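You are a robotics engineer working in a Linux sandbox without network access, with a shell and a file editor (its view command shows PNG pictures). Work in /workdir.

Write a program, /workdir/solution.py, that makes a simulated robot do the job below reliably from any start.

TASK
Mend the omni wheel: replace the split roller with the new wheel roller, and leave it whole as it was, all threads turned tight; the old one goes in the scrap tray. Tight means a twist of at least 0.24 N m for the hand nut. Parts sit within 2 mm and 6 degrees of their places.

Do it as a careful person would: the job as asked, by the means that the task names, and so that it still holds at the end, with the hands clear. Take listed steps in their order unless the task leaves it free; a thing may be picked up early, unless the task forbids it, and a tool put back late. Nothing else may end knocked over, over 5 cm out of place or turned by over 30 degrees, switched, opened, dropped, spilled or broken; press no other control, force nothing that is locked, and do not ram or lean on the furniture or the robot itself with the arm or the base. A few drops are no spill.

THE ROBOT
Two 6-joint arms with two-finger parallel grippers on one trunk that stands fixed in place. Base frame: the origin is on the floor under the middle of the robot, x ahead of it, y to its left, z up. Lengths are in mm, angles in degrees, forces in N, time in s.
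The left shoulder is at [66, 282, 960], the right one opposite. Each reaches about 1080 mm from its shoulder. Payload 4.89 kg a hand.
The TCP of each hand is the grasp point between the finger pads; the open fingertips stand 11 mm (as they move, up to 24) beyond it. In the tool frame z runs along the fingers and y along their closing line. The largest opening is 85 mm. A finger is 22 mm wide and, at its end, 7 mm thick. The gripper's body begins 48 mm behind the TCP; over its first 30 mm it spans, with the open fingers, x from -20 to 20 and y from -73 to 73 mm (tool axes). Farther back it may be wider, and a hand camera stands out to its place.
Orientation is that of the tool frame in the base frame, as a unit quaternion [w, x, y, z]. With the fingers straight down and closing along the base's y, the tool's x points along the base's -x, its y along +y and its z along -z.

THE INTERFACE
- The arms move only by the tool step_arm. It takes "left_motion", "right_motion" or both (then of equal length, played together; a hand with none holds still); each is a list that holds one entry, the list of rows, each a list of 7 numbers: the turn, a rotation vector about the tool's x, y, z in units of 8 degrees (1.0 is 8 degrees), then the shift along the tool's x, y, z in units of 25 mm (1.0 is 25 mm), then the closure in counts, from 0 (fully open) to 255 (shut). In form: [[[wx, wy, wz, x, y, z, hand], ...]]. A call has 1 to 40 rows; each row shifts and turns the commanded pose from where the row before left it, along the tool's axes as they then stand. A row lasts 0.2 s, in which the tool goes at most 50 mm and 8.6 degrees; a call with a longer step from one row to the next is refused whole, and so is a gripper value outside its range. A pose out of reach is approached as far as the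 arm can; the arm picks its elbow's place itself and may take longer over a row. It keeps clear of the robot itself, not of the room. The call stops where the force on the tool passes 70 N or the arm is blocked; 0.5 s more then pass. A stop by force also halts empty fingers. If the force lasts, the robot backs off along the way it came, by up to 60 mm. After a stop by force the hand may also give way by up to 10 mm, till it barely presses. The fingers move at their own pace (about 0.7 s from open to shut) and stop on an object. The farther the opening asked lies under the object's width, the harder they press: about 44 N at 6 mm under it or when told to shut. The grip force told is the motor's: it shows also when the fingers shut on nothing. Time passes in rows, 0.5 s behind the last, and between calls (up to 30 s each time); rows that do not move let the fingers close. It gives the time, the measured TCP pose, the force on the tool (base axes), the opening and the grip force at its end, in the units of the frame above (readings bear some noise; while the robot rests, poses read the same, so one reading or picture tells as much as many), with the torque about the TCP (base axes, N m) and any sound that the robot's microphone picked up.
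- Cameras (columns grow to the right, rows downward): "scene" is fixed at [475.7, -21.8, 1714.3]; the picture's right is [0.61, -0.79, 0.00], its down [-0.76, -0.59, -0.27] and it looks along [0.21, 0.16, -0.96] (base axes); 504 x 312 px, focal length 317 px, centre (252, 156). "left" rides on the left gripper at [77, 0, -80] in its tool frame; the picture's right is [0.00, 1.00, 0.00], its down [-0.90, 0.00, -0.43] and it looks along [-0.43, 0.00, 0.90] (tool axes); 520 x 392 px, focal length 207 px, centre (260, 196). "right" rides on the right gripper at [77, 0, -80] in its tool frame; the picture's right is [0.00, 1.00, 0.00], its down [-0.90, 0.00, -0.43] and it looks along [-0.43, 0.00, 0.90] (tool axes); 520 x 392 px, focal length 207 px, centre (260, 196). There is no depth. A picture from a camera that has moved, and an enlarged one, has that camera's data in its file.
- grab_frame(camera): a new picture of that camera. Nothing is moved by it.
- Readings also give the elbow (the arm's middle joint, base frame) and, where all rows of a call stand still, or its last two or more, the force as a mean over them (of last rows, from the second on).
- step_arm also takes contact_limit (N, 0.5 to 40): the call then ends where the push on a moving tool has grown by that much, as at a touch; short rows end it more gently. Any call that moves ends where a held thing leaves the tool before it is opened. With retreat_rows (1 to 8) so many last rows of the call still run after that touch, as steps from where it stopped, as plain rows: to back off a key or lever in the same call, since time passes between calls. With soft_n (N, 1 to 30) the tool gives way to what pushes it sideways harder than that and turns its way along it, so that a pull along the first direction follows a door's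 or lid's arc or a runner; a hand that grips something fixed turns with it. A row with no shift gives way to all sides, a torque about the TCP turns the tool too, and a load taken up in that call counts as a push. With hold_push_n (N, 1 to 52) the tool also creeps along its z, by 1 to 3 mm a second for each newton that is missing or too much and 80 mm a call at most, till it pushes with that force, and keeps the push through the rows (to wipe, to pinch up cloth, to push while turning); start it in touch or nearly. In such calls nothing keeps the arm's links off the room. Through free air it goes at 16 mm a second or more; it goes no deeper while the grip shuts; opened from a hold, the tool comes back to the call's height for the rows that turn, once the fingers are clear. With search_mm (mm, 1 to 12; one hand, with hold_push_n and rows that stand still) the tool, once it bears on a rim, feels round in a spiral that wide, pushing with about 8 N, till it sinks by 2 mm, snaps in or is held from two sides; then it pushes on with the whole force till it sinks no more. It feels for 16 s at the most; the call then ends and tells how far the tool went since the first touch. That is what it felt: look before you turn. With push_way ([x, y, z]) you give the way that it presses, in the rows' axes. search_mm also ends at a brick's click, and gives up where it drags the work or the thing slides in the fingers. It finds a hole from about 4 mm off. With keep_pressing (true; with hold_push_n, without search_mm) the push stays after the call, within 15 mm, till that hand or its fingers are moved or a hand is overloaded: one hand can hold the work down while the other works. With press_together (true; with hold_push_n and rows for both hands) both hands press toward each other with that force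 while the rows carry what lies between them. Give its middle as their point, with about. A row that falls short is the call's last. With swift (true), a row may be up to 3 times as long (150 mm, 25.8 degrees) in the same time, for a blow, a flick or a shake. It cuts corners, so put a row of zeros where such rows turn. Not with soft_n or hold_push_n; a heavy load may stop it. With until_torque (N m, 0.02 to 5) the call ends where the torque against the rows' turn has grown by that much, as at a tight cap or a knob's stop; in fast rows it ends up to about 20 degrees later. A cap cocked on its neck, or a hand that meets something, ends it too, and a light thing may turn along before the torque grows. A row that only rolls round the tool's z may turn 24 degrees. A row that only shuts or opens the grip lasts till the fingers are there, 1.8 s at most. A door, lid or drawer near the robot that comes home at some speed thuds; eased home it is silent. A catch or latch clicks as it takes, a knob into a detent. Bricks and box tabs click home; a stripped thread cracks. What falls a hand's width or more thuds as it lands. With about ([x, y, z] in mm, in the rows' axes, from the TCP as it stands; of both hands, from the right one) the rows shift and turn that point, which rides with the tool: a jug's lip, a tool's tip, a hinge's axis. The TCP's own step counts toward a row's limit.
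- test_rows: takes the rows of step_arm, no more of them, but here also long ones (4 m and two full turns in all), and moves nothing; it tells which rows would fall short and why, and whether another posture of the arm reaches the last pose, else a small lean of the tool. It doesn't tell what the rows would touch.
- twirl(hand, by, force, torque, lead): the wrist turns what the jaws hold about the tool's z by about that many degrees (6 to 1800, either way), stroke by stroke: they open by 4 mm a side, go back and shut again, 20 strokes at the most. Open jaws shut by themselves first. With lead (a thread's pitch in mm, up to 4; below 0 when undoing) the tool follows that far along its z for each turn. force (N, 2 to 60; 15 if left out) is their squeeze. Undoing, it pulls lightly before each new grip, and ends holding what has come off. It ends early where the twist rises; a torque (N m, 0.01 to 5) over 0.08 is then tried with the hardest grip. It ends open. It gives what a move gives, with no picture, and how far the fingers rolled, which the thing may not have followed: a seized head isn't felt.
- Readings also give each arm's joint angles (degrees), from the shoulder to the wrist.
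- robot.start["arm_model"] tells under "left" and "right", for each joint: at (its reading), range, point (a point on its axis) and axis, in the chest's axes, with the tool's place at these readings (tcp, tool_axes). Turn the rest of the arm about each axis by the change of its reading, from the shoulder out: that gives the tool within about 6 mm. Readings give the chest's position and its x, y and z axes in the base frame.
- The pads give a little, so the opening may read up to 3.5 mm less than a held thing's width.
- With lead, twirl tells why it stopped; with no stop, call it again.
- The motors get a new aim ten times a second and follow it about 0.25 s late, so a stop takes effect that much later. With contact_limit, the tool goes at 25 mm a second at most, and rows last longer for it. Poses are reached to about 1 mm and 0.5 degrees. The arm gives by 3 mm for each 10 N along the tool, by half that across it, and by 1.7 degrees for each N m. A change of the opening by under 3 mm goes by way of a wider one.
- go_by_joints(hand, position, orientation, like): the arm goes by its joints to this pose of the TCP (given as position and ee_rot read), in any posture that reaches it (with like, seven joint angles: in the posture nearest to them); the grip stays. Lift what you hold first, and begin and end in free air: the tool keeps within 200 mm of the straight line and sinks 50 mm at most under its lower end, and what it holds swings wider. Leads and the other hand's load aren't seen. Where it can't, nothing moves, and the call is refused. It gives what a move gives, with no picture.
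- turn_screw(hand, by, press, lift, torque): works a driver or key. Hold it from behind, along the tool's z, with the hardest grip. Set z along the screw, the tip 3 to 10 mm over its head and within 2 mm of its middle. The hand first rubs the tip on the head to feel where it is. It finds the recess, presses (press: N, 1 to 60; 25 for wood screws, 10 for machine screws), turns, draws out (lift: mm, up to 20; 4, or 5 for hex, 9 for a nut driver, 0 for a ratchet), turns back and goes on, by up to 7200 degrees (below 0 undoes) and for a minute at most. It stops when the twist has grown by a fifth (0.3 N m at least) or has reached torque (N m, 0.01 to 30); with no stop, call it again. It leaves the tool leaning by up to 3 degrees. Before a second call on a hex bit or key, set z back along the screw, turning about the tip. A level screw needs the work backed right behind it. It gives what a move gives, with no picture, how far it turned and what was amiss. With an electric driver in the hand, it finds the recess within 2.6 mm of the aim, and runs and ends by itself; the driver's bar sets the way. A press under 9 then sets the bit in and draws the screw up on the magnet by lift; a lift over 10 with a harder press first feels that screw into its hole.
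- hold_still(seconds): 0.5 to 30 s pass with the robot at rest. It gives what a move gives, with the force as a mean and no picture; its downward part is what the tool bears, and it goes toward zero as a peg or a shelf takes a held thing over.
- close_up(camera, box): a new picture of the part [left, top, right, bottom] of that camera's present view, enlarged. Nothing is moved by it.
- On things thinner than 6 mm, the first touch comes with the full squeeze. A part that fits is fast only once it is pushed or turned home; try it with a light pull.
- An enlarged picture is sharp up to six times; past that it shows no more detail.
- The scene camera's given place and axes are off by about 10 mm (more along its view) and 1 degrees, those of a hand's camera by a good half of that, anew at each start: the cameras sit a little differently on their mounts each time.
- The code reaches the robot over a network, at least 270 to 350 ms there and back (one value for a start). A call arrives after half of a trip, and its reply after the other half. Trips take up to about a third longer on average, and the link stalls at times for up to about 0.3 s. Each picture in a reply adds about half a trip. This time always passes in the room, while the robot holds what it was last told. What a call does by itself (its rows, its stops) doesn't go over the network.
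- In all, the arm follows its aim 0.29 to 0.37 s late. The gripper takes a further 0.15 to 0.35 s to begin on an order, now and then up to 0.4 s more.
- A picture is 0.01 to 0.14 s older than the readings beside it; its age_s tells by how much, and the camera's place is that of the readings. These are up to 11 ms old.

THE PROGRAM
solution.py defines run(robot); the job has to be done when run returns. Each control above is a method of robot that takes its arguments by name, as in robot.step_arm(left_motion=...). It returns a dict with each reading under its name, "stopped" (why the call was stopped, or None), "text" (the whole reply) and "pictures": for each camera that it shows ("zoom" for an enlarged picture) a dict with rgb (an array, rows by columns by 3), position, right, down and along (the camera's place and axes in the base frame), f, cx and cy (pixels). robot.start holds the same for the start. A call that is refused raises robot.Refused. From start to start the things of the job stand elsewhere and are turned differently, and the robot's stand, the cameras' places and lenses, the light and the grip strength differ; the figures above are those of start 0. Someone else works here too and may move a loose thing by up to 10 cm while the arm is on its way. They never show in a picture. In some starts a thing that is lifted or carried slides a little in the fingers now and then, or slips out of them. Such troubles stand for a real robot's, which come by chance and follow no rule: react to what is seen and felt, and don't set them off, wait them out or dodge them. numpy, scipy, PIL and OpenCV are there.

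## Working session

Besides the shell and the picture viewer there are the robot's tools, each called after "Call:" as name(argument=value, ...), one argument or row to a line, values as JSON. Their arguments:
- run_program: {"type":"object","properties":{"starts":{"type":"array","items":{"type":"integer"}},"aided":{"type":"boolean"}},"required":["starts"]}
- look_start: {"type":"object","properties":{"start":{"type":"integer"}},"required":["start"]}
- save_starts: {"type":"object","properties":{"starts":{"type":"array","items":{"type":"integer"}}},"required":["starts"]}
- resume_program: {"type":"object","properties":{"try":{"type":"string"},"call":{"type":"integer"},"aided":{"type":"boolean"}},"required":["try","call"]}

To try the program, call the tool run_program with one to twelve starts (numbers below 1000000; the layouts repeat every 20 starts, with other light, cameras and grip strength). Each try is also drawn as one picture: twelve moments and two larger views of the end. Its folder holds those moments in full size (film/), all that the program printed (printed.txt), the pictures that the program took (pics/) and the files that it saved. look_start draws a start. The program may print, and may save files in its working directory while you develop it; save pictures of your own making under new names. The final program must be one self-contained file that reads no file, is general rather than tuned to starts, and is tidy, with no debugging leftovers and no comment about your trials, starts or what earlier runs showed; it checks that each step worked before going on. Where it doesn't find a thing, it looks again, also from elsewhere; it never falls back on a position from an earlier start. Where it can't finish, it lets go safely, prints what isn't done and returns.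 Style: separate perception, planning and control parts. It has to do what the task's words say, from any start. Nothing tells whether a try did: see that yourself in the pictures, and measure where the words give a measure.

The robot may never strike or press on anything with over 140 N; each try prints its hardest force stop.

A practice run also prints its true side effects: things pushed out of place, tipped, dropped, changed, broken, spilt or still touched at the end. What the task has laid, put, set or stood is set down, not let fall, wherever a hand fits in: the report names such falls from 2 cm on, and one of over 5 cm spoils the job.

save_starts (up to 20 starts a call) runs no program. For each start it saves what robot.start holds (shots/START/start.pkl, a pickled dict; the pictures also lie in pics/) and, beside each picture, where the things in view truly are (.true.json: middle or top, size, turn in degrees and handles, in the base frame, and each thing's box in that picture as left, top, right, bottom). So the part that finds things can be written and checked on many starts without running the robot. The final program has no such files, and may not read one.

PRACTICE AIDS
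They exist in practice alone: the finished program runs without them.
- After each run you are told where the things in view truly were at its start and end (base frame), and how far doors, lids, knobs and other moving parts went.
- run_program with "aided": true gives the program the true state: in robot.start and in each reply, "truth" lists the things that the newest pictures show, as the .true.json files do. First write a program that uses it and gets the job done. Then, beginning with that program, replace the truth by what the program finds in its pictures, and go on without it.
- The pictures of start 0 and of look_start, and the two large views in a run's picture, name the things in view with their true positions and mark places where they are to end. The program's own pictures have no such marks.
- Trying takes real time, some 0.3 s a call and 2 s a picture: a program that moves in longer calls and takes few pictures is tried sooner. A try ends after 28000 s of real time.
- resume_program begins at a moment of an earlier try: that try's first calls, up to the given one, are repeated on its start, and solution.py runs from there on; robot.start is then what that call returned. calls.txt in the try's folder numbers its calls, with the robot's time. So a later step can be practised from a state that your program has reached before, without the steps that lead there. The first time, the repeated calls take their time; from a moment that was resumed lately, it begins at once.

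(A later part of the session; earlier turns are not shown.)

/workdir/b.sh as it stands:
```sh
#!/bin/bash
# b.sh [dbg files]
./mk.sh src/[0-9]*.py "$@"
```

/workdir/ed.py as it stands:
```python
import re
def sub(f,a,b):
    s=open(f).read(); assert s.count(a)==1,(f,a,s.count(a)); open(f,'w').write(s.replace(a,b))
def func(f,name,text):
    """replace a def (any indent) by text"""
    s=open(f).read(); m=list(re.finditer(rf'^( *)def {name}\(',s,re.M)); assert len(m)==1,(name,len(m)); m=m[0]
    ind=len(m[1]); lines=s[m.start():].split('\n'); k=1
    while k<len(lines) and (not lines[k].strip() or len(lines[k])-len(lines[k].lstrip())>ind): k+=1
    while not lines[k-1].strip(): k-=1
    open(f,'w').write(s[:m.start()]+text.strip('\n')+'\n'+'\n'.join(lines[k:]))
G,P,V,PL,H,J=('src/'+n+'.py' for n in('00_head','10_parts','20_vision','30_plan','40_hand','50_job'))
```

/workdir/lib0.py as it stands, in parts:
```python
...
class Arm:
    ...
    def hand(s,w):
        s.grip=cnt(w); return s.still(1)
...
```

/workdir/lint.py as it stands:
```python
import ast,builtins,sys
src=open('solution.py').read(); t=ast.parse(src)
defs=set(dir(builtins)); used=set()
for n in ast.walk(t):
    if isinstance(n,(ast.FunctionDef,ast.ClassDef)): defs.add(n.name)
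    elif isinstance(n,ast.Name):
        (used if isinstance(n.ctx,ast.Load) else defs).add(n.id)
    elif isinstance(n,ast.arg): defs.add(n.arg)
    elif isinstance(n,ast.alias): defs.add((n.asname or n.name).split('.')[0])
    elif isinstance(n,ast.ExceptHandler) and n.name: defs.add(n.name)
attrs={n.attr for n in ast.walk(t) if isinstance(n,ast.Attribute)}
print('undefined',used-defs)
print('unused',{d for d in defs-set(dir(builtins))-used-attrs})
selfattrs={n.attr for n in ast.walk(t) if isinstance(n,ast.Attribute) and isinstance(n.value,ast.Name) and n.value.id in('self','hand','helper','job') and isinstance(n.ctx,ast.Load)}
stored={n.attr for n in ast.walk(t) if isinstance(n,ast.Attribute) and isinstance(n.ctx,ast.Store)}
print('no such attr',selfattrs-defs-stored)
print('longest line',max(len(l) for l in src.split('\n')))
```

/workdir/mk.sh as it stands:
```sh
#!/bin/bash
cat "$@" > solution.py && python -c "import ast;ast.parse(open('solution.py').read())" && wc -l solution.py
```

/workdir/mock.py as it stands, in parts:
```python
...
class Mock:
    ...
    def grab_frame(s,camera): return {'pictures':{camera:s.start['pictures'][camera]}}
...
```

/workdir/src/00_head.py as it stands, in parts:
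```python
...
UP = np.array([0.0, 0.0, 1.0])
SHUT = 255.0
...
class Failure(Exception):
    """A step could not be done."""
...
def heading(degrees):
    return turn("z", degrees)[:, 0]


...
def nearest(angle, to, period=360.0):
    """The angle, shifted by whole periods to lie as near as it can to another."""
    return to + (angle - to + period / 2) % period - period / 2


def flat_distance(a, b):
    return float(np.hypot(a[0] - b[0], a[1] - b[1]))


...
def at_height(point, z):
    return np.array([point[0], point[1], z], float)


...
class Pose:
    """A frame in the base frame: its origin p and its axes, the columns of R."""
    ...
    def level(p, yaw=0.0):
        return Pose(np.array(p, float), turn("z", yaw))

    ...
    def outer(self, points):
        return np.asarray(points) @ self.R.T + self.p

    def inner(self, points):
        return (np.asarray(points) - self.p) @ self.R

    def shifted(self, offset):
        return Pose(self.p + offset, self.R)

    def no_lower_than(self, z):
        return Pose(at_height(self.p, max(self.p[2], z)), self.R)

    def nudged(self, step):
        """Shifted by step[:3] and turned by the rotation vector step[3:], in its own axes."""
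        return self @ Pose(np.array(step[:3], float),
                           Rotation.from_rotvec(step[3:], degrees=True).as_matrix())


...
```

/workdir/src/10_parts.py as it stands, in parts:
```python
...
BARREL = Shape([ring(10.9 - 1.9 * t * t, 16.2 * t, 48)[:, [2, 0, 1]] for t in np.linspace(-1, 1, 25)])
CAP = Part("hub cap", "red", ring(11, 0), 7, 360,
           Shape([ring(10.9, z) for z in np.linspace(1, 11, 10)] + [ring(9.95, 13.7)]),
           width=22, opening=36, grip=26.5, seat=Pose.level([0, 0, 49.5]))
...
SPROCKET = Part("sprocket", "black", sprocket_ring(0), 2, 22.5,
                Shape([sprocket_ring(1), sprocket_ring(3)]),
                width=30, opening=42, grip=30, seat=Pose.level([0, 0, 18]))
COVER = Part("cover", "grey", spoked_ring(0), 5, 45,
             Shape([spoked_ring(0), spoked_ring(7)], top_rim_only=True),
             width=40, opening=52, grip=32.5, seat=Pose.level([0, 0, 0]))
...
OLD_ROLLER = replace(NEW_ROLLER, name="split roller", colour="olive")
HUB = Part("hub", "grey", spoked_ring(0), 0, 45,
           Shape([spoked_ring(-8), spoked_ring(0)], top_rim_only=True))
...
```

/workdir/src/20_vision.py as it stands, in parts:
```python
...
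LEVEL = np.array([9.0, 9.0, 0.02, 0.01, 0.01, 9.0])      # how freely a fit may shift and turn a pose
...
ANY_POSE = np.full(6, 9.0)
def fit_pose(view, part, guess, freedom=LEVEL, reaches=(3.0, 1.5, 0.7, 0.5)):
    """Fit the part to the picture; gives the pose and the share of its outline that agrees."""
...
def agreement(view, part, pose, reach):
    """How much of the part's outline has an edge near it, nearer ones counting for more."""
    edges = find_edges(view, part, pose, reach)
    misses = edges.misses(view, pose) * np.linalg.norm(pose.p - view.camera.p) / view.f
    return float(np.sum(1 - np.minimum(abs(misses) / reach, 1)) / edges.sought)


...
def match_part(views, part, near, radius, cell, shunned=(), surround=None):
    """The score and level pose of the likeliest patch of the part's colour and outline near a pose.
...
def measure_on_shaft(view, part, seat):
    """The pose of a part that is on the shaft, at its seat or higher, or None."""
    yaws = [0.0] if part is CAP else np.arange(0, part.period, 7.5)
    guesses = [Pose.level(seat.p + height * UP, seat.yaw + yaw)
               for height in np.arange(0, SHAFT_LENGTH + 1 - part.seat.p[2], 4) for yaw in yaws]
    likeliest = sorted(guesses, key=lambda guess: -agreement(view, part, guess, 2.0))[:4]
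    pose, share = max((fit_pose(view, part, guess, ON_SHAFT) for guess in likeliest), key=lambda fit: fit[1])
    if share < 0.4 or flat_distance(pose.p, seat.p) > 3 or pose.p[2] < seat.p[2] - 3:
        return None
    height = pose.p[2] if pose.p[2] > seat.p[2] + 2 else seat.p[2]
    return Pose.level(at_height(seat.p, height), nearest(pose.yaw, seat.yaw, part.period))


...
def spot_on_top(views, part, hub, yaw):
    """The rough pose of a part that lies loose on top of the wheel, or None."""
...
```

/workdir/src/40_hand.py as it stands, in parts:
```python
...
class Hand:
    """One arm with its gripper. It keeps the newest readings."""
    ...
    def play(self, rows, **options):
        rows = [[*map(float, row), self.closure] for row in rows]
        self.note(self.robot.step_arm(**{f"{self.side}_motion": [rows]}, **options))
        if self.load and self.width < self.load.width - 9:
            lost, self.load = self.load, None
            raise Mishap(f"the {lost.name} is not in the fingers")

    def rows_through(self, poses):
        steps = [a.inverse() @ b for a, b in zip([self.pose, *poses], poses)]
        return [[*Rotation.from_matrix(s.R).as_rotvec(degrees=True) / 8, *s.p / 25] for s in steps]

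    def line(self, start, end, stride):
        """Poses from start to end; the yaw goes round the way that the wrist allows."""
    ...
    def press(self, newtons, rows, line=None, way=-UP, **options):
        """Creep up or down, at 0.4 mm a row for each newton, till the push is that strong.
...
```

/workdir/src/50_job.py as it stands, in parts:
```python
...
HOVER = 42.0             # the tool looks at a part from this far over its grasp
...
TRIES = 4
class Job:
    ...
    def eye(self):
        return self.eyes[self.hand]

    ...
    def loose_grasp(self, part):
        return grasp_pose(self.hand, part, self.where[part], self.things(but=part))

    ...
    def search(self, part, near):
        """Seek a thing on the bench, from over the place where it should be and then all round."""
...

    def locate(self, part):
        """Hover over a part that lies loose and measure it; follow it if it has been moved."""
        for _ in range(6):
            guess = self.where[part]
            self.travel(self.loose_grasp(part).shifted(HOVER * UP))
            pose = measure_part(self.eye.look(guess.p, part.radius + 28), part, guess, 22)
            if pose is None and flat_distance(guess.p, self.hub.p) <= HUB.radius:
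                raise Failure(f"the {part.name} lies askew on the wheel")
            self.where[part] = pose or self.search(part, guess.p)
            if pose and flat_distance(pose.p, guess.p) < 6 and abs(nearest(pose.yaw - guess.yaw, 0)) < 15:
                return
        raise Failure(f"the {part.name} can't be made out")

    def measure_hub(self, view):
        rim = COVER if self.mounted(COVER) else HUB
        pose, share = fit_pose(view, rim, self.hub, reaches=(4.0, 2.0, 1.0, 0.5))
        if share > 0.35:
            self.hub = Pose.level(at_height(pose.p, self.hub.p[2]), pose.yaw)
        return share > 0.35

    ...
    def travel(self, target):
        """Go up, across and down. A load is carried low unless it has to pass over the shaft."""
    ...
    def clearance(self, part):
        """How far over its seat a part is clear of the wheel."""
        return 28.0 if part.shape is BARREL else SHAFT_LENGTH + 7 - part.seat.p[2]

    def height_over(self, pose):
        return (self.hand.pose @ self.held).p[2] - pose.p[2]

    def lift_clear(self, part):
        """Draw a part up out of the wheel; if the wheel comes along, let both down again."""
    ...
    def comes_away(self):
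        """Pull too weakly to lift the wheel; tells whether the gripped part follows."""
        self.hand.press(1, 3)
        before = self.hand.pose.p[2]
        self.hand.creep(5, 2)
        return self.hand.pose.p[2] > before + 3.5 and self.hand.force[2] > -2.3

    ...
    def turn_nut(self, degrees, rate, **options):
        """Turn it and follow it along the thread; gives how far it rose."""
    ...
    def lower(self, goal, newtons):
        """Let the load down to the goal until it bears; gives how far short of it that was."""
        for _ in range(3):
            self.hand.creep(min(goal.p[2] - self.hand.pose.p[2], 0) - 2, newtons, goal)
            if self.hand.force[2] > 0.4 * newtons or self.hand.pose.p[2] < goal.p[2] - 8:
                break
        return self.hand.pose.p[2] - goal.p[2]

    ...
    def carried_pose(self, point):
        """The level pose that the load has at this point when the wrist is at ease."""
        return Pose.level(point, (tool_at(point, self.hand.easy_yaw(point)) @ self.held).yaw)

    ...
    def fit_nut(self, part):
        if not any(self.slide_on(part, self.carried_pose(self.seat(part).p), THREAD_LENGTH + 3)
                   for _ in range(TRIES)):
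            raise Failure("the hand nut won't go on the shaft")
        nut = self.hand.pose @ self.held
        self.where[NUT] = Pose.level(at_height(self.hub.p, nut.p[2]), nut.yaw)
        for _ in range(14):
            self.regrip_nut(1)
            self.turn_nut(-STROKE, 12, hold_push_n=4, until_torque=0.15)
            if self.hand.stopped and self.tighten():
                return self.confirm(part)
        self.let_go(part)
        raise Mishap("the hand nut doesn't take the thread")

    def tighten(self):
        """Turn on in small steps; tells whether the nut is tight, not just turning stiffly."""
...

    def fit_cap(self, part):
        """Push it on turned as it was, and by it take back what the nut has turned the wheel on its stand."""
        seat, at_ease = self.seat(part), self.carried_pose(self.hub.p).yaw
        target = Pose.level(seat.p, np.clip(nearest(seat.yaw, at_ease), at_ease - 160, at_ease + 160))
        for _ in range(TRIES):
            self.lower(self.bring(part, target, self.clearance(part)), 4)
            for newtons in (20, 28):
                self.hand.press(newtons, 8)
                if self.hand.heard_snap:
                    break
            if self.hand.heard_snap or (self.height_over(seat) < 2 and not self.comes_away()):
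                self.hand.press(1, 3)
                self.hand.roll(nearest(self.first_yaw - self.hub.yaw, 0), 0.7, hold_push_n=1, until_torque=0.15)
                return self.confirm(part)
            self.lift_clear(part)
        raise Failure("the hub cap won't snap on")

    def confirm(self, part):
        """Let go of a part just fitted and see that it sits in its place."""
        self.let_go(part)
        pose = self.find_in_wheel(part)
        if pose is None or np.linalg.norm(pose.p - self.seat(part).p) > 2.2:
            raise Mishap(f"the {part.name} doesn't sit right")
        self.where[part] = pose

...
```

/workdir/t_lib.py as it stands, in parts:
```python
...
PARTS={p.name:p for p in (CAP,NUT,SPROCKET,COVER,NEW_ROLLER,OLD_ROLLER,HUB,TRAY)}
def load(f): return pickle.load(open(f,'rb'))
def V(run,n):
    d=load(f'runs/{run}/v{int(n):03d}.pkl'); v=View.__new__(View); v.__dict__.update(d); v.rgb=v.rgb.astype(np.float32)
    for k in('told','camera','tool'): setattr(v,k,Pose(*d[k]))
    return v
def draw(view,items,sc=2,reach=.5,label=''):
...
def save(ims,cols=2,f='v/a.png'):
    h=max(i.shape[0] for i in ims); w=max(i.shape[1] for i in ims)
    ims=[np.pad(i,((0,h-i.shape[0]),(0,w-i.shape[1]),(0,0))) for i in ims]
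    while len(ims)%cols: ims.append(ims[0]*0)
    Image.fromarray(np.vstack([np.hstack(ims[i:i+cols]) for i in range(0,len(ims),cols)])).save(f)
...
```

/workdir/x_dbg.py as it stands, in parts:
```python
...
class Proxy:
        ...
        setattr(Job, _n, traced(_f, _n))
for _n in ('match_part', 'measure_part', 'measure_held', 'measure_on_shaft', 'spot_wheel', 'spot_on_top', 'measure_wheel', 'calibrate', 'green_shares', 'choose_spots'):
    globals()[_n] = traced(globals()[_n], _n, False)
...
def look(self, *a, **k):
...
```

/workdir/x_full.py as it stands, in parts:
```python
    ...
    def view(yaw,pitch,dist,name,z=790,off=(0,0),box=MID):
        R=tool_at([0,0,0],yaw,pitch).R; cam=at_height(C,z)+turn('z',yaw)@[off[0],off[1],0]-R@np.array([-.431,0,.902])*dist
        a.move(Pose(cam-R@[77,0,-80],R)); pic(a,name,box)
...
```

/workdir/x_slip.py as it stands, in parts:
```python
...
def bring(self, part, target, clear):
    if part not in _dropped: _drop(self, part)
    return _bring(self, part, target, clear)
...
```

```bash
cd /workdir && python - <<'EOF'
from ed import *
func(V,'measure_part','''
def measure_part(view, part, near, radius, freedom=LEVEL):
    """The exact pose of a part that lies about level within radius of a pose, or None."""
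    score, rough = match_part([view], part, near, radius, 1.0)
    yaws = np.arange(4) * part.period / 4 if part.period < 45 else [0.0]
    guesses = [near] + [Pose.level(rough.p, rough.yaw + yaw) for yaw in yaws if score > 0.3]
    pose, share = max((fit_pose(view, part, guess, freedom) for guess in guesses), key=lambda fit: fit[1])
    yaw = near.yaw if part is CAP else nearest(pose.yaw, near.yaw, part.period)
    least = 0.2 if part is OLD_ROLLER else 0.4      # its cracks break up its outline
    return Pose.level(pose.p, yaw) if share > least else None
''')
sub(V,'if share < 0.4 or flat_distance(pose.p, seat.p) > 3','if share < 0.55 or flat_distance(pose.p, seat.p) > 3')
func(J,'locate','''
    def locate(self, part):
        """Hover over a part that lies loose and measure it; follow it if it has been moved."""
        for _ in range(6):
            guess = self.where[part]
            on_top = flat_distance(guess.p, self.hub.p) < HUB.radius
            freedom = ANY_POSE if on_top and part.shape is not BARREL else LEVEL
            self.travel(self.loose_grasp(part).shifted(HOVER * UP))
            pose = measure_part(self.eye.look(guess.p, part.radius + 28), part, guess, 22, freedom)
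            if pose is None and on_top:
                raise Failure(f"the {part.name} lies askew on the wheel")
            self.where[part] = pose or self.search(part, guess.p)
            if pose and flat_distance(pose.p, guess.p) < 6 and abs(nearest(pose.yaw - guess.yaw, 0)) < 15:
                return
        raise Failure(f"the {part.name} can't be made out")
''')
func(J,'fit_cap','''
    def fit_cap(self, part):
        seat = self.seat(part)
        for _ in range(TRIES):
            self.lower(self.bring(part, self.carried_pose(seat.p), self.clearance(part)), 4)
            for newtons in (20, 28):
                self.hand.press(newtons, 8)
                if self.hand.heard_snap:
                    break
            if self.hand.heard_snap or (self.height_over(seat) < 2 and not self.comes_away()):
                return self.confirm(part)
            self.lift_clear(part)
        raise Failure("the hub cap won't snap on")
''')
sub(J,'''            if self.hand.stopped and self.tighten():
''','''            if self.hand.stopped and self.tighten():
                self.turn_wheel_back()
''')
sub(J,'''    def fit_cap(self, part):''','''    def turn_wheel_back(self):
        """Tightening takes the wheel round within its play on the stand; undo that by the held nut."""
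        for _ in range(3):
            seen = self.measure_hub(self.eye.look(self.hub.p + 5 * UP, 88))
            off = nearest(self.first_yaw - self.hub.yaw, 0)
            if not seen or not 0.4 < off < 5:
                return
            self.turn_nut(off, 0.7, hold_push_n=1)

    def fit_cap(self, part):''')
EOF
./b.sh && python lint.py && ./b.sh x_dbg.py x_slip.py
```

```text
1404 solution.py
undefined set()
unused {'__init__', '__matmul__', '_'}
no such attr set()
longest line 116
1520 solution.py
```

Call:
run_program(
  starts=[113,115,116,117],
  aided=true,
)

```text
start 113: the program ran to its end; ended at 1304 s after 510 calls; force stops 0; side effects: none; picture: runs/026_start113/film.png
truly, at the start (base frame, mm): wheel roller middle [483.0, -325.0, 764.0], turned -90.0 degrees; wheel roller middle [501.0, -369.0, 764.0], turned -45.0 degrees; wheel roller middle [545.0, -387.0, 764.0], turned 0.0 degrees; wheel roller middle [589.0, -369.0, 764.0], turned 45.0 degrees; wheel roller middle [607.0, -325.0, 764.0], turned 90.0 degrees; wheel roller middle [589.0, -281.0, 764.0], turned 135.0 degrees; wheel roller middle [545.0, -263.0, 764.0], turned -180.0 degrees; wheel roller middle [711.0, -401.0, 757.0], turned -143.0 degrees; wheel cover middle [545.0, -325.0, 776.0], turned -180.0 degrees; drive sprocket middle [545.0, -325.0, 793.0], turned -180.0 degrees; hand nut middle [545.0, -325.0, 808.0], turned -180.0 degrees; hub cap middle [545.0, -325.0, 824.0], turned -180.0 degrees; split roller middle [501.0, -281.0, 764.0], turned -135.0 degrees; omni scrap top [384.0, -285.0, 744.0], turned 150.0 degrees; wheel leaflet middle [502.0, -671.0, 873.0], turned 178.0 degrees; wheel hub middle [545.0, -325.0, 789.0], turned -180.0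 degrees
truly, at the end (base frame, mm): wheel roller middle [483.0, -325.0, 764.0], turned -90.0 degrees; wheel roller middle [501.0, -369.0, 764.0], turned -45.0 degrees; wheel roller middle [545.0, -387.0, 764.0], turned 0.0 degrees; wheel roller middle [589.0, -369.0, 764.0], turned 45.0 degrees; wheel roller middle [607.0, -325.0, 764.0], turned 90.0 degrees; wheel roller middle [589.0, -281.0, 764.0], turned 135.0 degrees; wheel roller middle [545.0, -263.0, 764.0], turned 180.0 degrees; wheel roller middle [501.0, -281.0, 764.0], turned -135.0 degrees; wheel cover middle [545.0, -325.0, 776.0], turned -180.0 degrees; drive sprocket middle [545.0, -325.0, 793.0], turned 180.0 degrees; hand nut middle [545.0, -325.0, 808.0], turned -70.0 degrees; hub cap middle [545.0, -325.0, 824.0], turned 95.0 degrees; split roller middle [381.0, -283.0, 755.0], turned -123.0 degrees; omni scrap top [384.0, -284.0, 744.0], turned 150.0 degrees; wheel hub middle [545.0, -325.0, 789.0], turned -180.0 degrees; scrap tray middle [384.0, -284.0, 753.0], turned 150.0 degrees
done: find the wheel, the new roller and the tray
the hub cap is not in the fingers; looking for it
done: take off the hub cap
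the hand nut is not in the fingers; looking for it
done: take off the hand nut
the sprocket is not in the fingers; looking for it
done: take off the sprocket
the cover is not in the fingers; looking for it
done: take off the cover
the split roller is not in the fingers; looking for it
done: put the split roller in the scrap tray
the new roller is not in the fingers; looking for it
done: fit the new roller
done: put back the cover
done: put back the sprocket
done: screw the hand nut tight
done: push on the hub cap
done: check the wheel and the tray
sim time 1304.3 calls 510 looks 96

start 115: the program ran to its end; ended at 1271 s after 504 calls; force stops 0; side effects: none; picture: runs/026_start115/film.png
truly, at the start (base frame, mm): wheel roller middle [571.0, 41.0, 764.0], turned -45.0 degrees; wheel roller middle [615.0, 23.0, 764.0], turned 0.0 degrees; wheel roller middle [659.0, 41.0, 764.0], turned 45.0 degrees; wheel roller middle [677.0, 85.0, 764.0], turned 90.0 degrees; wheel roller middle [659.0, 129.0, 764.0], turned 135.0 degrees; wheel roller middle [615.0, 147.0, 764.0], turned 180.0 degrees; wheel roller middle [571.0, 129.0, 764.0], turned -135.0 degrees; wheel roller middle [549.0, 193.0, 757.0], turned -148.0 degrees; wheel cover middle [615.0, 85.0, 776.0], turned -135.0 degrees; drive sprocket middle [615.0, 85.0, 793.0], turned -135.0 degrees; hand nut middle [615.0, 85.0, 808.0], turned -135.0 degrees; hub cap middle [615.0, 85.0, 824.0], turned -135.0 degrees; split roller middle [553.0, 85.0, 764.0], turned -90.0 degrees; omni scrap top [528.0, -64.0, 744.0], turned -154.0 degrees; scrap tray middle [528.0, -64.0, 753.0], turned -154.0 degrees; folded t-shirt middle [857.0, 323.0, 771.0], turned -134.0 degrees
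truly, at the end (base frame, mm): wheel roller middle [571.0, 41.0, 764.0], turned -45.0 degrees; wheel roller middle [615.0, 23.0, 764.0], turned 0.0 degrees; wheel roller middle [659.0, 41.0, 764.0], turned 45.0 degrees; wheel roller middle [677.0, 85.0, 764.0], turned 90.0 degrees; wheel roller middle [659.0, 129.0, 764.0], turned 135.0 degrees; wheel roller middle [616.0, 147.0, 764.0], turned 180.0 degrees; wheel roller middle [571.0, 129.0, 764.0], turned -135.0 degrees; wheel roller middle [553.0, 85.0, 764.0], turned 90.0 degrees; wheel cover middle [615.0, 85.0, 776.0], turned -135.0 degrees; drive sprocket middle [615.0, 85.0, 793.0], turned -136.0 degrees; hand nut middle [615.0, 85.0, 808.0], turned -57.0 degrees; hub cap middle [615.0, 85.0, 824.0], turned -45.0 degrees; split roller middle [526.0, -62.0, 755.0], turned -66.0 degrees; omni scrap top [528.0, -64.0, 744.0], turned -154.0 degrees; roller cradle middle [549.0, 193.0, 749.0], turned -148.0 degrees
done: find the wheel, the new roller and the tray
the hub cap is not in the fingers; looking for it
done: take off the hub cap
the hand nut is not in the fingers; looking for it
done: take off the hand nut
the sprocket is not in the fingers; looking for it
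done: take off the sprocket
the cover is not in the fingers; looking for it
done: take off the cover
the split roller is not in the fingers; looking for it
done: put the split roller in the scrap tray
the new roller is not in the fingers; looking for it
done: fit the new roller
done: put back the cover
done: put back the sprocket
done: screw the hand nut tight
done: push on the hub cap
done: check the wheel and the tray
sim time 1271.2 calls 504 looks 96

start 116: the program ran to its end; ended at 1286 s after 507 calls; force stops 0; side effects: none; picture: runs/026_start116/film.png
truly, at the start (base frame, mm): wheel roller middle [536.0, 6.0, 764.0], turned -45.0 degrees; wheel roller middle [580.0, -13.0, 764.0], turned 0.0 degrees; wheel roller middle [624.0, 6.0, 764.0], turned 45.0 degrees; wheel roller middle [642.0, 49.0, 764.0], turned 90.0 degrees; wheel roller middle [624.0, 93.0, 764.0], turned 135.0 degrees; wheel roller middle [580.0, 111.0, 764.0], turned 180.0 degrees; wheel roller middle [536.0, 93.0, 764.0], turned -135.0 degrees; wheel roller middle [619.0, 244.0, 757.0], turned -115.0 degrees; wheel cover middle [580.0, 49.0, 776.0], turned -135.0 degrees; drive sprocket middle [580.0, 49.0, 793.0], turned -135.0 degrees; hand nut middle [580.0, 49.0, 808.0], turned -135.0 degrees; hub cap middle [580.0, 49.0, 824.0], turned -135.0 degrees; split roller middle [518.0, 49.0, 764.0], turned -90.0 degrees; omni scrap top [505.0, -107.0, 744.0], turned 111.0 degrees; wheel leaflet middle [817.0, -156.0, 873.0], turned -131.0 degrees; scrap tray middle [505.0, -107.0, 753.0], turned 111.0 degrees
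truly, at the end (base frame, mm): wheel roller middle [536.0, 5.0, 764.0], turned -45.0 degrees; wheel roller middle [580.0, -12.0, 764.0], turned 0.0 degrees; wheel roller middle [623.0, 6.0, 764.0], turned 45.0 degrees; wheel roller middle [641.0, 49.0, 764.0], turned 90.0 degrees; wheel roller middle [623.0, 93.0, 764.0], turned 135.0 degrees; wheel roller middle [579.0, 111.0, 764.0], turned -180.0 degrees; wheel roller middle [535.0, 93.0, 764.0], turned -135.0 degrees; wheel roller middle [518.0, 49.0, 764.0], turned 90.0 degrees; wheel cover middle [580.0, 50.0, 776.0], turned -135.0 degrees; drive sprocket middle [580.0, 49.0, 793.0], turned -135.0 degrees; hand nut middle [580.0, 49.0, 808.0], turned -56.0 degrees; hub cap middle [580.0, 49.0, 824.0], turned -37.0 degrees; split roller middle [502.0, -104.0, 755.0], turned 18.0 degrees; omni scrap top [505.0, -106.0, 744.0], turned 111.0 degrees; roller cradle middle [619.0, 244.0, 749.0], turned -116.0 degrees
done: find the wheel, the new roller and the tray
the hub cap is not in the fingers; looking for it
done: take off the hub cap
the hand nut is not in the fingers; looking for it
done: take off the hand nut
the sprocket is not in the fingers; looking for it
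done: take off the sprocket
the cover is not in the fingers; looking for it
done: take off the cover
the split roller is not in the fingers; looking for it
done: put the split roller in the scrap tray
the new roller is not in the fingers; looking for it
done: fit the new roller
done: put back the cover
done: put back the sprocket
done: screw the hand nut tight
done: push on the hub cap
done: check the wheel and the tray
sim time 1285.5 calls 507 looks 96

start 117: the program ran to its end; ended at 743 s after 277 calls; force stops 0; side effects: none; picture: runs/026_start117/film.png
truly, at the start (base frame, mm): wheel roller middle [536.0, 6.0, 764.0], turned -45.0 degrees; wheel roller middle [580.0, -13.0, 764.0], turned 0.0 degrees; wheel roller middle [624.0, 6.0, 764.0], turned 45.0 degrees; wheel roller middle [642.0, 49.0, 764.0], turned 90.0 degrees; wheel roller middle [624.0, 93.0, 764.0], turned 135.0 degrees; wheel roller middle [580.0, 111.0, 764.0], turned 180.0 degrees; wheel roller middle [536.0, 93.0, 764.0], turned -135.0 degrees; wheel roller middle [750.0, 116.0, 757.0], turned -107.0 degrees; wheel cover middle [580.0, 49.0, 776.0], turned -135.0 degrees; drive sprocket middle [580.0, 49.0, 793.0], turned -135.0 degrees; hand nut middle [580.0, 49.0, 808.0], turned -135.0 degrees; hub cap middle [580.0, 49.0, 824.0], turned -135.0 degrees; split roller middle [518.0, 49.0, 764.0], turned -90.0 degrees; omni scrap top [506.0, -100.0, 744.0], turned -103.0 degrees; wheel leaflet middle [830.0, -168.0, 873.0], turned -129.0 degrees; folded t-shirt middle [821.0, 287.0, 771.0], turned -134.0 degrees
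truly, at the end (base frame, mm): wheel roller middle [537.0, 4.0, 764.0], turned -43.0 degrees; wheel roller middle [582.0, -12.0, 764.0], turned 2.0 degrees; wheel roller middle [625.0, 7.0, 764.0], turned 47.0 degrees; wheel roller middle [642.0, 51.0, 764.0], turned 92.0 degrees; wheel roller middle [622.0, 95.0, 764.0], turned 137.0 degrees; wheel roller middle [578.0, 112.0, 764.0], turned -178.0 degrees; wheel roller middle [535.0, 92.0, 764.0], turned -133.0 degrees; wheel roller middle [750.0, 116.0, 757.0], turned -107.0 degrees; wheel cover middle [654.0, 46.0, 781.0], turned -145.0 degrees; drive sprocket middle [700.0, -2.0, 748.0], turned -133.0 degrees; hand nut middle [635.0, -70.0, 747.0], turned -45.0 degrees; hub cap middle [445.0, 17.0, 747.0], turned -57.0 degrees; split roller middle [518.0, 48.0, 764.0], turned -88.0 degrees; omni scrap top [506.0, -100.0, 744.0], turned -103.0 degrees
done: find the wheel, the new roller and the tray
the hub cap is not in the fingers; looking for it
done: take off the hub cap
the hand nut is not in the fingers; looking for it
done: take off the hand nut
the sprocket is not in the fingers; looking for it
done: take off the sprocket
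the cover is not in the fingers; looking for it
the cover is not in the fingers; looking for it
stopped because the cover lies askew on the wheel
not done: take off the cover; put the split roller in the scrap tray; fit the new roller; put back the cover; put back the sprocket; screw the hand nut tight; push on the hub cap; check the wheel and the tray
sim time 743.2 calls 277 looks 61
```

```bash
cd /workdir; n=$(grep "DROP cover" runs/026_start117/log.txt | awk '{print $1}'); python lg.py 026_start117 $((n+12)) $((n+45)) 1 | grep -v -E "match_part|measure_on_shaft|find_in_wheel|let_wheel" | cut -c1-200; for s in 113 115 116; do echo == $s; n=$(grep "DROP cover" runs/026_start$s/log.txt | awk '{print $1}'); python lg.py 026_start$s $((n+19)) $((n+23)) 1 | grep -E " \. |HELD" | cut -c1-150; done
```

```text
252 675.1 @ view 53 [579.6 49.56 772.1 ] 125 TRUE wheel hub [580.0, 50.0, 789.0] y-133.0 t0
253 680.9 . l21 g100 p=[600.5 65.3 918.6] y-143.6 F=[-0.4 0.4 -0.7] Tz=-0.02 w=51.4
254 680.9 @ view 54 [579.6 49.56 772.1 ] 125 TRUE wheel hub [580.0, 50.0, 789.0] y-133.0 t0
254 680.9 < spot_on_top (view52, view53, view54) cover <[579.6 49.56 767.1 ] y-178.6 t0.0> -178.50 => <[634.3 50.26 775.1 ] y-178.5 t0.0>
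254 680.9 < find_on_top => <[634.3 50.26 775.1 ] y-178.5 t0.0>
254 680.9 > locate cover
255 689.1 . l26 g100 p=[637.1 50.7 851.1] y8.0 F=[0. 0.9 0.6] Tz=0.02 w=51.4
256 689.1 @ view 55 [634.3 50.26 775.1 ] 98.65 TRUE wheel cover [635.0, 50.0, 783.0] y-133.0 t0
256 689.1 < measure_part view55 cover <[634.3 50.26 775.1 ] y-178.5 t0.0> 22 [9. 9. 9. 9. 9. 9.] => <[635.26 50.11 774.26] y-178.5 t0.0>
257 691.4 . l3 g100 p=[634.9 50.2 849.2] y8.5 F=[-0.2 -1.3 -0.9] Tz=-0.01 w=51.4
258 694.4 . l9 g100 {'contact_limit': 5} p=[633.3 50. 806.2] y8.5 F=[ 0.2 0.1 -0.3] Tz=0.02 w=51.4
261 699.0 . l1 g255 p=[635.5 50.3 806.4] y8.5 F=[-0.4 -0.3 -1.1] Tz=0.02 w=39.6
262 701.6 . l8 g255 {push6} p=[635.2 50.6 824.5] y8.5 F=[0.3 0.2 0.2] Tz=0.03 w=39.6
262 701.6 > set_down [619.76 209.43 740.1 ] cover
262 701.6 > bring cover <[619.76 209.43 740.1 ] y165.2 t0.0> 22
263 704.0 . l15 g255 p=[628.4 128.2 875.2] y1.0 F=[ 0.1 -0.4 0. ] Tz=0.0 w=0.1 STOP stopped in row 8 (left hand): the held thing left the tool; the commanded pose is now the measured one
263 704.0 !! bring Mishap the cover is not in the fingers
263 704.0 !! set_down Mishap the cover is not in the fingers
263 704.0 > recover cover
264 706.1 . l2 g100 p=[628.7 127.2 874.8] y1.1 F=[ 0.3 -0.8 -0.1] Tz=-0.02 w=52.4
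265 709.1 . l10 g100 p=[578. 50.1 880.5] y-23.7 F=[ 0.2 -0.1 0.6] Tz=0.03 w=52.4
266 709.1 @ view 56 [579.6 49.56 772.1 ] 88 TRUE wheel hub [580.0, 50.0, 789.0] y-133.0 t0
267 713.6 . l13 g100 p=[577.7 48.2 878.7] y66.6 F=[-0.6 -0.3 0.1] Tz=0.0 w=52.4
268 713.6 @ view 57 [579.65 49.64 772.1 ] 88 TRUE wheel hub [580.0, 50.0, 789.0] y-133.0 t0
268 713.6 > find_on_top cover
269 717.6 . l10 g100 p=[583.3 23.2 917.9] y-263.5 F=[0.3 0.6 0. ] Tz=0.01 w=52.4
270 717.6 @ view 58 [579.57 49.58 772.1 ] 125 TRUE wheel hub [580.0, 50.0, 789.0] y-133.0 t0
271 723.4 . l21 g100 p=[555. 59.7 917.6] y-23.4 F=[ 0.1 0.7 -0.1] Tz=0.02 w=52.4
272 723.4 @ view 59 [579.57 49.58 772.1 ] 125 TRUE wheel hub [580.0, 50.0, 789.0] y-133.0 t0
273 729.1 . l21 g100 p=[600.4 65.9 919.6] y-143.5 F=[ 0.2 0.5 -0.3] Tz=0.0 w=52.4
274 729.1 @ view 60 [579.57 49.58 772.1 ] 125 TRUE wheel hub [580.0, 50.0, 789.0] y-133.0 t0
274 729.1 < spot_on_top (view58, view59, view60) cover <[579.57 49.58 767.1 ] y-178.7 t0.0> 174.05 => <[649.27 42.78 767.1 ] y171.1 t0.0>
274 729.1 < find_on_top => <[649.27 42.78 767.1 ] y171.1 t0.0>
274 729.1 > locate cover
275 737.1 . l26 g100 p=[650.2 40.9 839.6] y8.3 F=[ 0.1 -0.7 -0.4] Tz=-0.04 w=52.4
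276 737.1 @ view 61 [649.27 42.78 767.1 ] 98.65 TRUE wheel roller [642.0, 51.0, 764.0] y92.0 t51
276 737.1 < measure_part view61 cover <[649.27 42.78 767.1 ] y171.1 t0.0> 22 [9. 9. 9. 9. 9. 9.] => None
276 737.1 !! locate Failure the cover lies askew on the wheel
276 737.1 !! take Failure the cover lies askew on the wheel
276 737.1 !! shift Failure the cover lies askew on the wheel
276 737.1 !! lay_aside Failure the cover lies askew on the wheel
276 737.1 > withdraw
277 743.2 . l21 g100 p=[ 416.7 401.3 1096.5] y0.0 F=[ 0. 0.2 -0.1] Tz=-0.02 w=52.4
== 113
276 726.4 . r1 g255 p=[ 585.4 -362.2 806.6] y-38.1 F=[-0.9 -0.8 -0.7] Tz=0.01 w=39.4
277 728.9 . r8 g255 {push6} p=[ 585. -362.3 822.1] y-38.1 F=[ 0.3 -0.4 -0.1] Tz=-0.03 w=39.4
278 733.0 . r15 g255 p=[ 473. -473. 794.9] y-25.9 F=[ 0.3 -0.1 -0.8] Tz=0.0 w=39.4
279 733.0 @ view 56 [ 472.8 -473.59 767.86] 84.65 HELD wheel cover intool [ 0. 0.1 22.9] y-166.0 t0
== 115
278 712.5 . l1 g255 p=[671.3 87.3 806.2] y12.4 F=[-0.9 0. 0.4] Tz=-0.01 w=39.1
279 715.1 . l8 g255 {push6} p=[671.5 87.3 825.1] y12.4 F=[-0.4 0.8 0.2] Tz=0.02 w=39.1
280 719.0 . l15 g255 p=[662.4 244.7 793.6] y-3.7 F=[ 0.4 0.2 -0.1] Tz=0.01 w=39.1
== 116
276 720.9 . l1 g255 p=[635.5 51. 806.4] y8.6 F=[ 0. -0.7 2.2] Tz=0.01 w=39.6
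277 723.5 . l8 g255 {push6} p=[635.8 51.8 825.6] y8.6 F=[ 0. 0.4 -0.9] Tz=-0.02 w=39.6
278 727.0 . l13 g255 p=[744.4 61. 793.7] y-17.8 F=[-0.1 -0.2 -0.4] Tz=0.01 w=39.6
```

```bash
cd /workdir && for s in 113 115 116; do echo == $s; n=$(grep "> turn_wheel_back" runs/026_start$s/log.txt | awk '{print $1}'); python lg.py 026_start$s $((n-2)) $((n+7)) 2 | grep -E " \. |@" | cut -c1-150; done
```

```text
== 113
475 1236.9 . r2 g255 p=[ 545.1 -324.4 828.9] y66.6 F=[ 0. -0.5 -0.1] Tz=0.31 w=35.0
476 1238.2 . r2 g255 p=[ 545.1 -324.4 828.9] y64.1 F=[ 0.4 -1.2 0.5] Tz=0.45 w=35.0
477 1239.6 . r2 g255 p=[ 545.1 -324.4 828.9] y61.8 F=[0.4 0.3 0.1] Tz=0.47 w=35.0
478 1239.6 @ view 86 [ 544.52 -324.79 772.3 ] 88 HELD hand nut intool [ 0.5 -0.2 20.9] y-72.0 t0
479 1242.1 . r5 g255 {push1} p=[ 545.1 -324.4 828.9] y63.6 F=[ 0.3 0.4 -0.1] Tz=-0.02 w=35.0
480 1242.1 @ view 87 [ 544.76 -324.51 772.3 ] 88 HELD hand nut intool [ 0.5 -0.2 20.9] y-71.0 t0
481 1243.9 . r2 g255 {push1} p=[ 545.2 -324.5 828.9] y64.5 F=[-0.1 -0.2 2.1] Tz=-0.12 w=35.0
482 1243.9 @ view 88 [ 544.58 -324.43 772.3 ] 88 HELD hand nut intool [ 0.5 -0.1 20.9] y-70.0 t0
483 1246.3 . r4 g255 {push1} p=[ 545.2 -324.5 828.9] y64.6 F=[0. 0.4 3.5] Tz=-0.02 w=35.0
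484 1247.9 . r1 g112 p=[ 545.4 -324.7 827.8] y64.6 F=[ 0.3 0.1 -0.3] Tz=-0.02 w=48.0
== 115
469 1201.7 . l2 g255 p=[615.4 84.8 827.3] y49.5 F=[-2.4 -1.6 0. ] Tz=0.38 w=34.6
470 1203.1 . l2 g255 p=[615.4 84.8 827.3] y47.2 F=[-0.4 0.1 0.6] Tz=0.49 w=34.6
471 1204.5 . l2 g255 p=[615.4 84.9 827.2] y44.9 F=[-0.1 0.1 -0.4] Tz=0.58 w=34.6
472 1204.5 @ view 86 [615.5 85.02 771.8 ] 88 HELD hand nut intool [ 0.1 0.3 19.2] y-60.0 t0
473 1207.0 . l5 g255 {push1} p=[615.2 84.8 827.1] y46.7 F=[-1. 0.1 0.4] Tz=-0.04 w=34.6
474 1207.0 @ view 87 [615.66 85.1 771.8 ] 88 HELD hand nut intool [-0.1 0.3 19.1] y-58.0 t0
475 1208.9 . l2 g255 {push1} p=[615.2 84.7 827.1] y47.6 F=[-0.1 0.4 2.9] Tz=-0.06 w=34.6
476 1208.9 @ view 88 [615.36 85.22 771.8 ] 88 HELD hand nut intool [-0.2 0.3 19.1] y-57.0 t0
477 1211.2 . l4 g255 {push1} p=[615.3 84.7 827.1] y47.6 F=[-0.2 -0.1 -1. ] Tz=-0.02 w=34.6
478 1212.8 . l1 g112 p=[615.3 84.7 827.1] y47.6 F=[0. 0.3 0.5] Tz=0.02 w=47.9
== 116
471 1215.4 . l2 g255 p=[579.9 49.7 826.5] y51.5 F=[ 0.9 1.1 -0.2] Tz=0.03 w=34.8
472 1216.8 . l2 g255 p=[579.9 49.7 826.5] y49.5 F=[-0.5 -0.7 0. ] Tz=0.39 w=34.8
473 1218.2 . l2 g255 p=[579.9 49.8 826.5] y47.2 F=[-2.8 -0.4 0.2] Tz=0.4 w=34.8
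474 1218.2 @ view 86 [579.75 49.75 771.9 ] 88 HELD hand nut intool [-0.2 0.1 18.5] y-58.0 t0
475 1220.5 . l4 g255 {push1} p=[580. 49.7 826.5] y49.0 F=[ 0.2 -0.3 2.2] Tz=-0.1 w=34.8
476 1220.5 @ view 87 [579.98 49.75 771.9 ] 88 HELD hand nut intool [ 0.6 -0.4 18.5] y-56.0 t0
477 1222.3 . l1 g255 {push1} p=[580. 49.7 826.5] y49.5 F=[0.4 0.3 0.8] Tz=-0.07 w=34.8
478 1222.3 @ view 88 [580.14 49.79 771.9 ] 88 HELD hand nut intool [ 0.6 -0.4 18.5] y-56.0 t0
479 1224.6 . l4 g255 {push1} p=[580. 49.7 826.5] y49.5 F=[-0.7 0.4 2.1] Tz=-0.04 w=34.8
480 1226.2 . l1 g112 p=[580. 49.7 826.5] y49.5 F=[-0.2 -0.3 0.2] Tz=0.0 w=48.1
```

```bash
cd /workdir && cat > x_t.py <<'EOF'

def run(robot):
    robot = Proxy(robot)
    h = Hand(robot, 'left'); h.closure = SHUT
    def show(tag):
        o = robot.grab_frame(camera='left')
        t = [t for t in o['truth'] if t['name'] == 'wheel cover']
        print(tag, h.pose.p, 'w', h.width, 'F', h.force, h.stopped, [(h.pose.inner(x['centre']).round(1), x['yaw'], x['tilt']) for x in t])
    show('start')
    p = h.pose
    h.play(h.rows_through(h.line(p, p.no_lower_than(875), 30.0) + [p.no_lower_than(875)] * 2)); show('up')
    for k in range(3):
        q = h.pose.shifted([-5, 53, 0])
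        h.play(h.rows_through(h.line(h.pose, q, 30.0) + [q] * 2)); show('across')
EOF
./b.sh x_dbg.py x_t.py; sed -n 260,264p runs/026_start117/calls.txt
```

```text
1504 solution.py
260 696.8 s step_arm
261 699.0 s step_arm
262 701.6 s step_arm
263 704.0 s step_arm
264 706.1 s step_arm
```

Call:
resume_program(
  try="026_start117",
  call=262,
  aided=true,
)

```text
start 117: the program ran to its end; ended at 712 s after 9 calls; force stops 0; side effects: none; picture: runs/027_start117/film.png
truly, at the start (base frame, mm): wheel roller middle [536.0, 6.0, 764.0], turned -45.0 degrees; wheel roller middle [580.0, -13.0, 764.0], turned 0.0 degrees; wheel roller middle [624.0, 6.0, 764.0], turned 45.0 degrees; wheel roller middle [642.0, 49.0, 764.0], turned 90.0 degrees; wheel roller middle [624.0, 93.0, 764.0], turned 135.0 degrees; wheel roller middle [580.0, 111.0, 764.0], turned 180.0 degrees; wheel roller middle [536.0, 93.0, 764.0], turned -135.0 degrees; wheel roller middle [750.0, 116.0, 757.0], turned -107.0 degrees; wheel cover middle [580.0, 49.0, 776.0], turned -135.0 degrees; drive sprocket middle [580.0, 49.0, 793.0], turned -135.0 degrees; hand nut middle [580.0, 49.0, 808.0], turned -135.0 degrees; hub cap middle [580.0, 49.0, 824.0], turned -135.0 degrees; split roller middle [518.0, 49.0, 764.0], turned -90.0 degrees; omni scrap top [506.0, -100.0, 744.0], turned -103.0 degrees; wheel leaflet middle [830.0, -168.0, 873.0], turned -129.0 degrees; folded t-shirt middle [821.0, 287.0, 771.0], turned -134.0 degrees
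truly, at the end (base frame, mm): wheel roller middle [537.0, 4.0, 764.0], turned -43.0 degrees; wheel roller middle [582.0, -12.0, 764.0], turned 2.0 degrees; wheel roller middle [625.0, 7.0, 764.0], turned 47.0 degrees; wheel roller middle [642.0, 51.0, 764.0], turned 92.0 degrees; wheel roller middle [623.0, 95.0, 764.0], turned 137.0 degrees; wheel roller middle [578.0, 112.0, 764.0], turned -178.0 degrees; wheel roller middle [535.0, 92.0, 764.0], turned -134.0 degrees; wheel roller middle [758.0, 121.0, 757.0], turned -102.0 degrees; wheel cover middle [698.0, 56.0, 767.0], turned -138.0 degrees; drive sprocket middle [716.0, -7.0, 748.0], turned -142.0 degrees; hand nut middle [635.0, -70.0, 747.0], turned -45.0 degrees; hub cap middle [445.0, 17.0, 747.0], turned -57.0 degrees; split roller middle [518.0, 48.0, 764.0], turned -89.0 degrees; omni scrap top [506.0, -100.0, 744.0], turned -103.0 degrees; wheel hub middle [580.0, 50.0, 789.0], turned -133.0 degrees; roller cradle middle [758.0, 121.0, 749.0], turned -102.0 degrees
start [635.1  50.8 824.5] w 39.7 F [ 0.1 -0.5 -0.7] None [(array([-0. ,  0.3, 23.5]), -133.0, 0)]
up [635.3  50.5 874.8] w 0.0 F [ 0.7 -0.8  0.4] stopped in row 4 (left hand): the held thing left the tool; the commanded pose is now the measured one [(array([-63.1,  -3.6, 107.7]), -138.0, 16)]
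across [630.2 103.7 876.1] w 0.0 F [ 0.1 -0.3 -0.3] None [(array([-60.2, -57. , 109.1]), -138.0, 16)]
across [623.7 156.  876.3] w 0.0 F [ 0.2 -0.5 -0.8] None [(array([ -59. , -109.7,  109.4]), -138.0, 16)]
across [618.8 210.9 876. ] w 0.0 F [0.1 0.2 1. ] None [(array([ -55.7, -164.7,  109.2]), -138.0, 16)]
```

```bash
cd /workdir && cat > t17.py <<'EOF'
exec(open('t_lib.py').read())
import json
def askew(view,part,rough,n=6):
    ray=(view.camera.p-rough.p)/(view.camera.p-rough.p)[2]
    yaws=np.arange(3)*part.period/3 if part.period<45 else [0]
    guesses=[rough.shifted(h*ray).nudged([0,0,0,*(t*heading(a))[:2],0]).nudged([0,0,0,0,0,y]) for h in (-12,-4,4,12,20) for y in yaws for t,a in [(0,0)]+[(t,a) for t in (12,24) for a in range(0,360,45)]]
    best=sorted(guesses,key=lambda g:-agreement(view,part,g,4.0))[:n]
    return max((fit_pose(view,part,g,ANY_POSE,(6.0,4.0,3.0,1.5,0.7,0.5)) for g in best),key=lambda f:f[1])
cases=[]
for d in sorted(glob.glob('runs/023_*')):
    if not os.path.exists(d+'/drops.json'): continue
    for r in json.load(open(d+'/drops.json')):
        part=PARTS[r['part']]; t=r['true']
        if not t or part.shape is BARREL: continue
        hub=Pose.level(r['hub'][:3],r['hub'][3]); c=np.array(t['centre'])
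        if not 4<t['tilt']<170 and flat_distance(c,hub.p)>80: continue
        p=spot_on_top([V(d[5:],n) for n in r['views'][2:5]],part,hub,0); how='top'
        if not p:
            s,p=match_part([V(d[5:],n) for n in r['views'][:2]],part,Pose.level(at_height(hub.p,740)),330,2.5,[(hub.p,78)],'bench'); how=f'bench{s:.2f}'
        cases.append((d[5:],r['views'][5:8],part,p,how,c,t['tilt']))
cases.append(('026_start117',[61],COVER,Pose.level([649.27,42.78,767.1],171.1),'top',np.array([654,46,781.]),-1))
cases.append(('025_start113',[44],SPROCKET,Pose.level([595.77,-345.85,771.1],135.6),'top',np.array([597,-344,783.]),1))
ims=[]
for run,ns,part,p,how,c,tilt in sorted(cases,key=lambda c:c[2].name):
    out=[]; t0=time.time()
    for n in ns:
        v=V(run,n); score,rough=match_part([v],part,p,22,1.0)
        q,s=askew(v,part,rough); mid=q.outer([0,0,{COVER:9,SPROCKET:8}.get(part,7)])
        out.append(f"{score:.2f}:{s:.2f}/{np.linalg.norm(mid-c):.0f}/t{q.tilt:.0f}")
        if part is COVER and abs(tilt)>4 or tilt<0: ims.append(draw(v,[(part,q)],.65,label=out[-1]))
    print(run[9:],f"{part.name:9s} t{tilt} {how} off{flat_distance(p.p,c):.0f}",' '.join(out),f'{(time.time()-t0)/len(ns):.1f}s')
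save(ims,4)
EOF
python t17.py
```

```text
82 cover     t10 bench0.68 off3 0.77:0.99/1/t9 0.85:0.98/0/t10 0.76:0.96/0/t10 0.6s
85 cover     t1 top off1 0.77:0.87/1/t1 0.75:0.86/1/t1 0.70:0.97/1/t1 0.6s
86 cover     t3 top off1 0.77:0.89/0/t4 0.76:0.96/1/t3 0.71:0.98/1/t3 0.7s
87 cover     t20 bench0.54 off3 0.63:0.77/1/t20 0.67:0.83/1/t20 0.68:0.89/1/t20 0.7s
91 cover     t25 bench0.45 off6 0.51:0.94/1/t25 0.52:0.94/1/t25 0.46:0.98/1/t25 0.8s
117 cover     t-1 top off6 0.55:0.88/1/t16 0.8s
82 hand nut  t0 top off0 0.76:0.87/1/t0 0.78:0.84/1/t1 0.75:0.88/1/t3 0.9s
83 hand nut  t1 top off1 0.74:0.50/3/t13 0.77:0.91/1/t1 0.75:0.87/2/t2 0.6s
84 hand nut  t179 top off1 0.55:0.90/5/t2 0.55:0.79/4/t1 0.53:0.88/4/t1 0.7s
85 hand nut  t0 top off1 0.75:0.80/1/t0 0.77:0.92/0/t0 0.72:0.54/5/t11 0.6s
86 hand nut  t1 top off0 0.75:0.86/1/t1 0.77:0.92/0/t1 0.75:0.90/2/t1 0.6s
87 hand nut  t0 top off1 0.74:0.50/2/t15 0.77:0.92/0/t1 0.75:0.90/1/t3 0.5s
88 hand nut  t1 top off0 0.76:0.90/1/t1 0.78:0.93/0/t1 0.73:0.50/2/t14 0.5s
82 hub cap   t155 top off1 0.97:0.64/7/t29 0.97:0.64/1/t27 0.96:0.79/5/t23 0.4s
86 hub cap   t66 top off2 0.73:0.88/1/t61 0.90:0.39/3/t27 0.89:0.40/16/t11 0.4s
87 hub cap   t72 top off1 0.86:0.37/5/t21 0.85:0.33/15/t17 0.71:0.36/3/t27 0.3s
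88 hub cap   t0 top off1 0.96:0.79/2/t3 0.96:0.95/4/t4 0.88:0.97/2/t4 0.5s
91 hub cap   t90 bench0.39 off233 0.00:0.00/275/t0 0.00:0.00/271/t0 0.00:0.00/266/t0 0.1s
84 sprocket  t62 top off13 0.52:0.28/9/t35 0.56:0.29/30/t24 0.77:0.33/10/t17 0.7s
88 sprocket  t56 top off6 0.72:0.35/12/t8 0.61:0.30/6/t46 0.48:0.29/32/t23 0.7s
89 sprocket  t56 top off5 0.64:0.80/1/t56 0.49:0.27/43/t25 0.64:0.32/16/t18 0.7s
90 sprocket  t14 top off3 0.86:0.28/10/t49 0.84:0.72/1/t14 0.57:0.31/13/t27 0.6s
91 sprocket  t1 top off2 0.74:0.65/1/t2 0.83:0.68/2/t1 0.64:0.60/0/t0 0.7s
113 sprocket  t1 top off2 0.91:0.64/2/t1 0.7s
```

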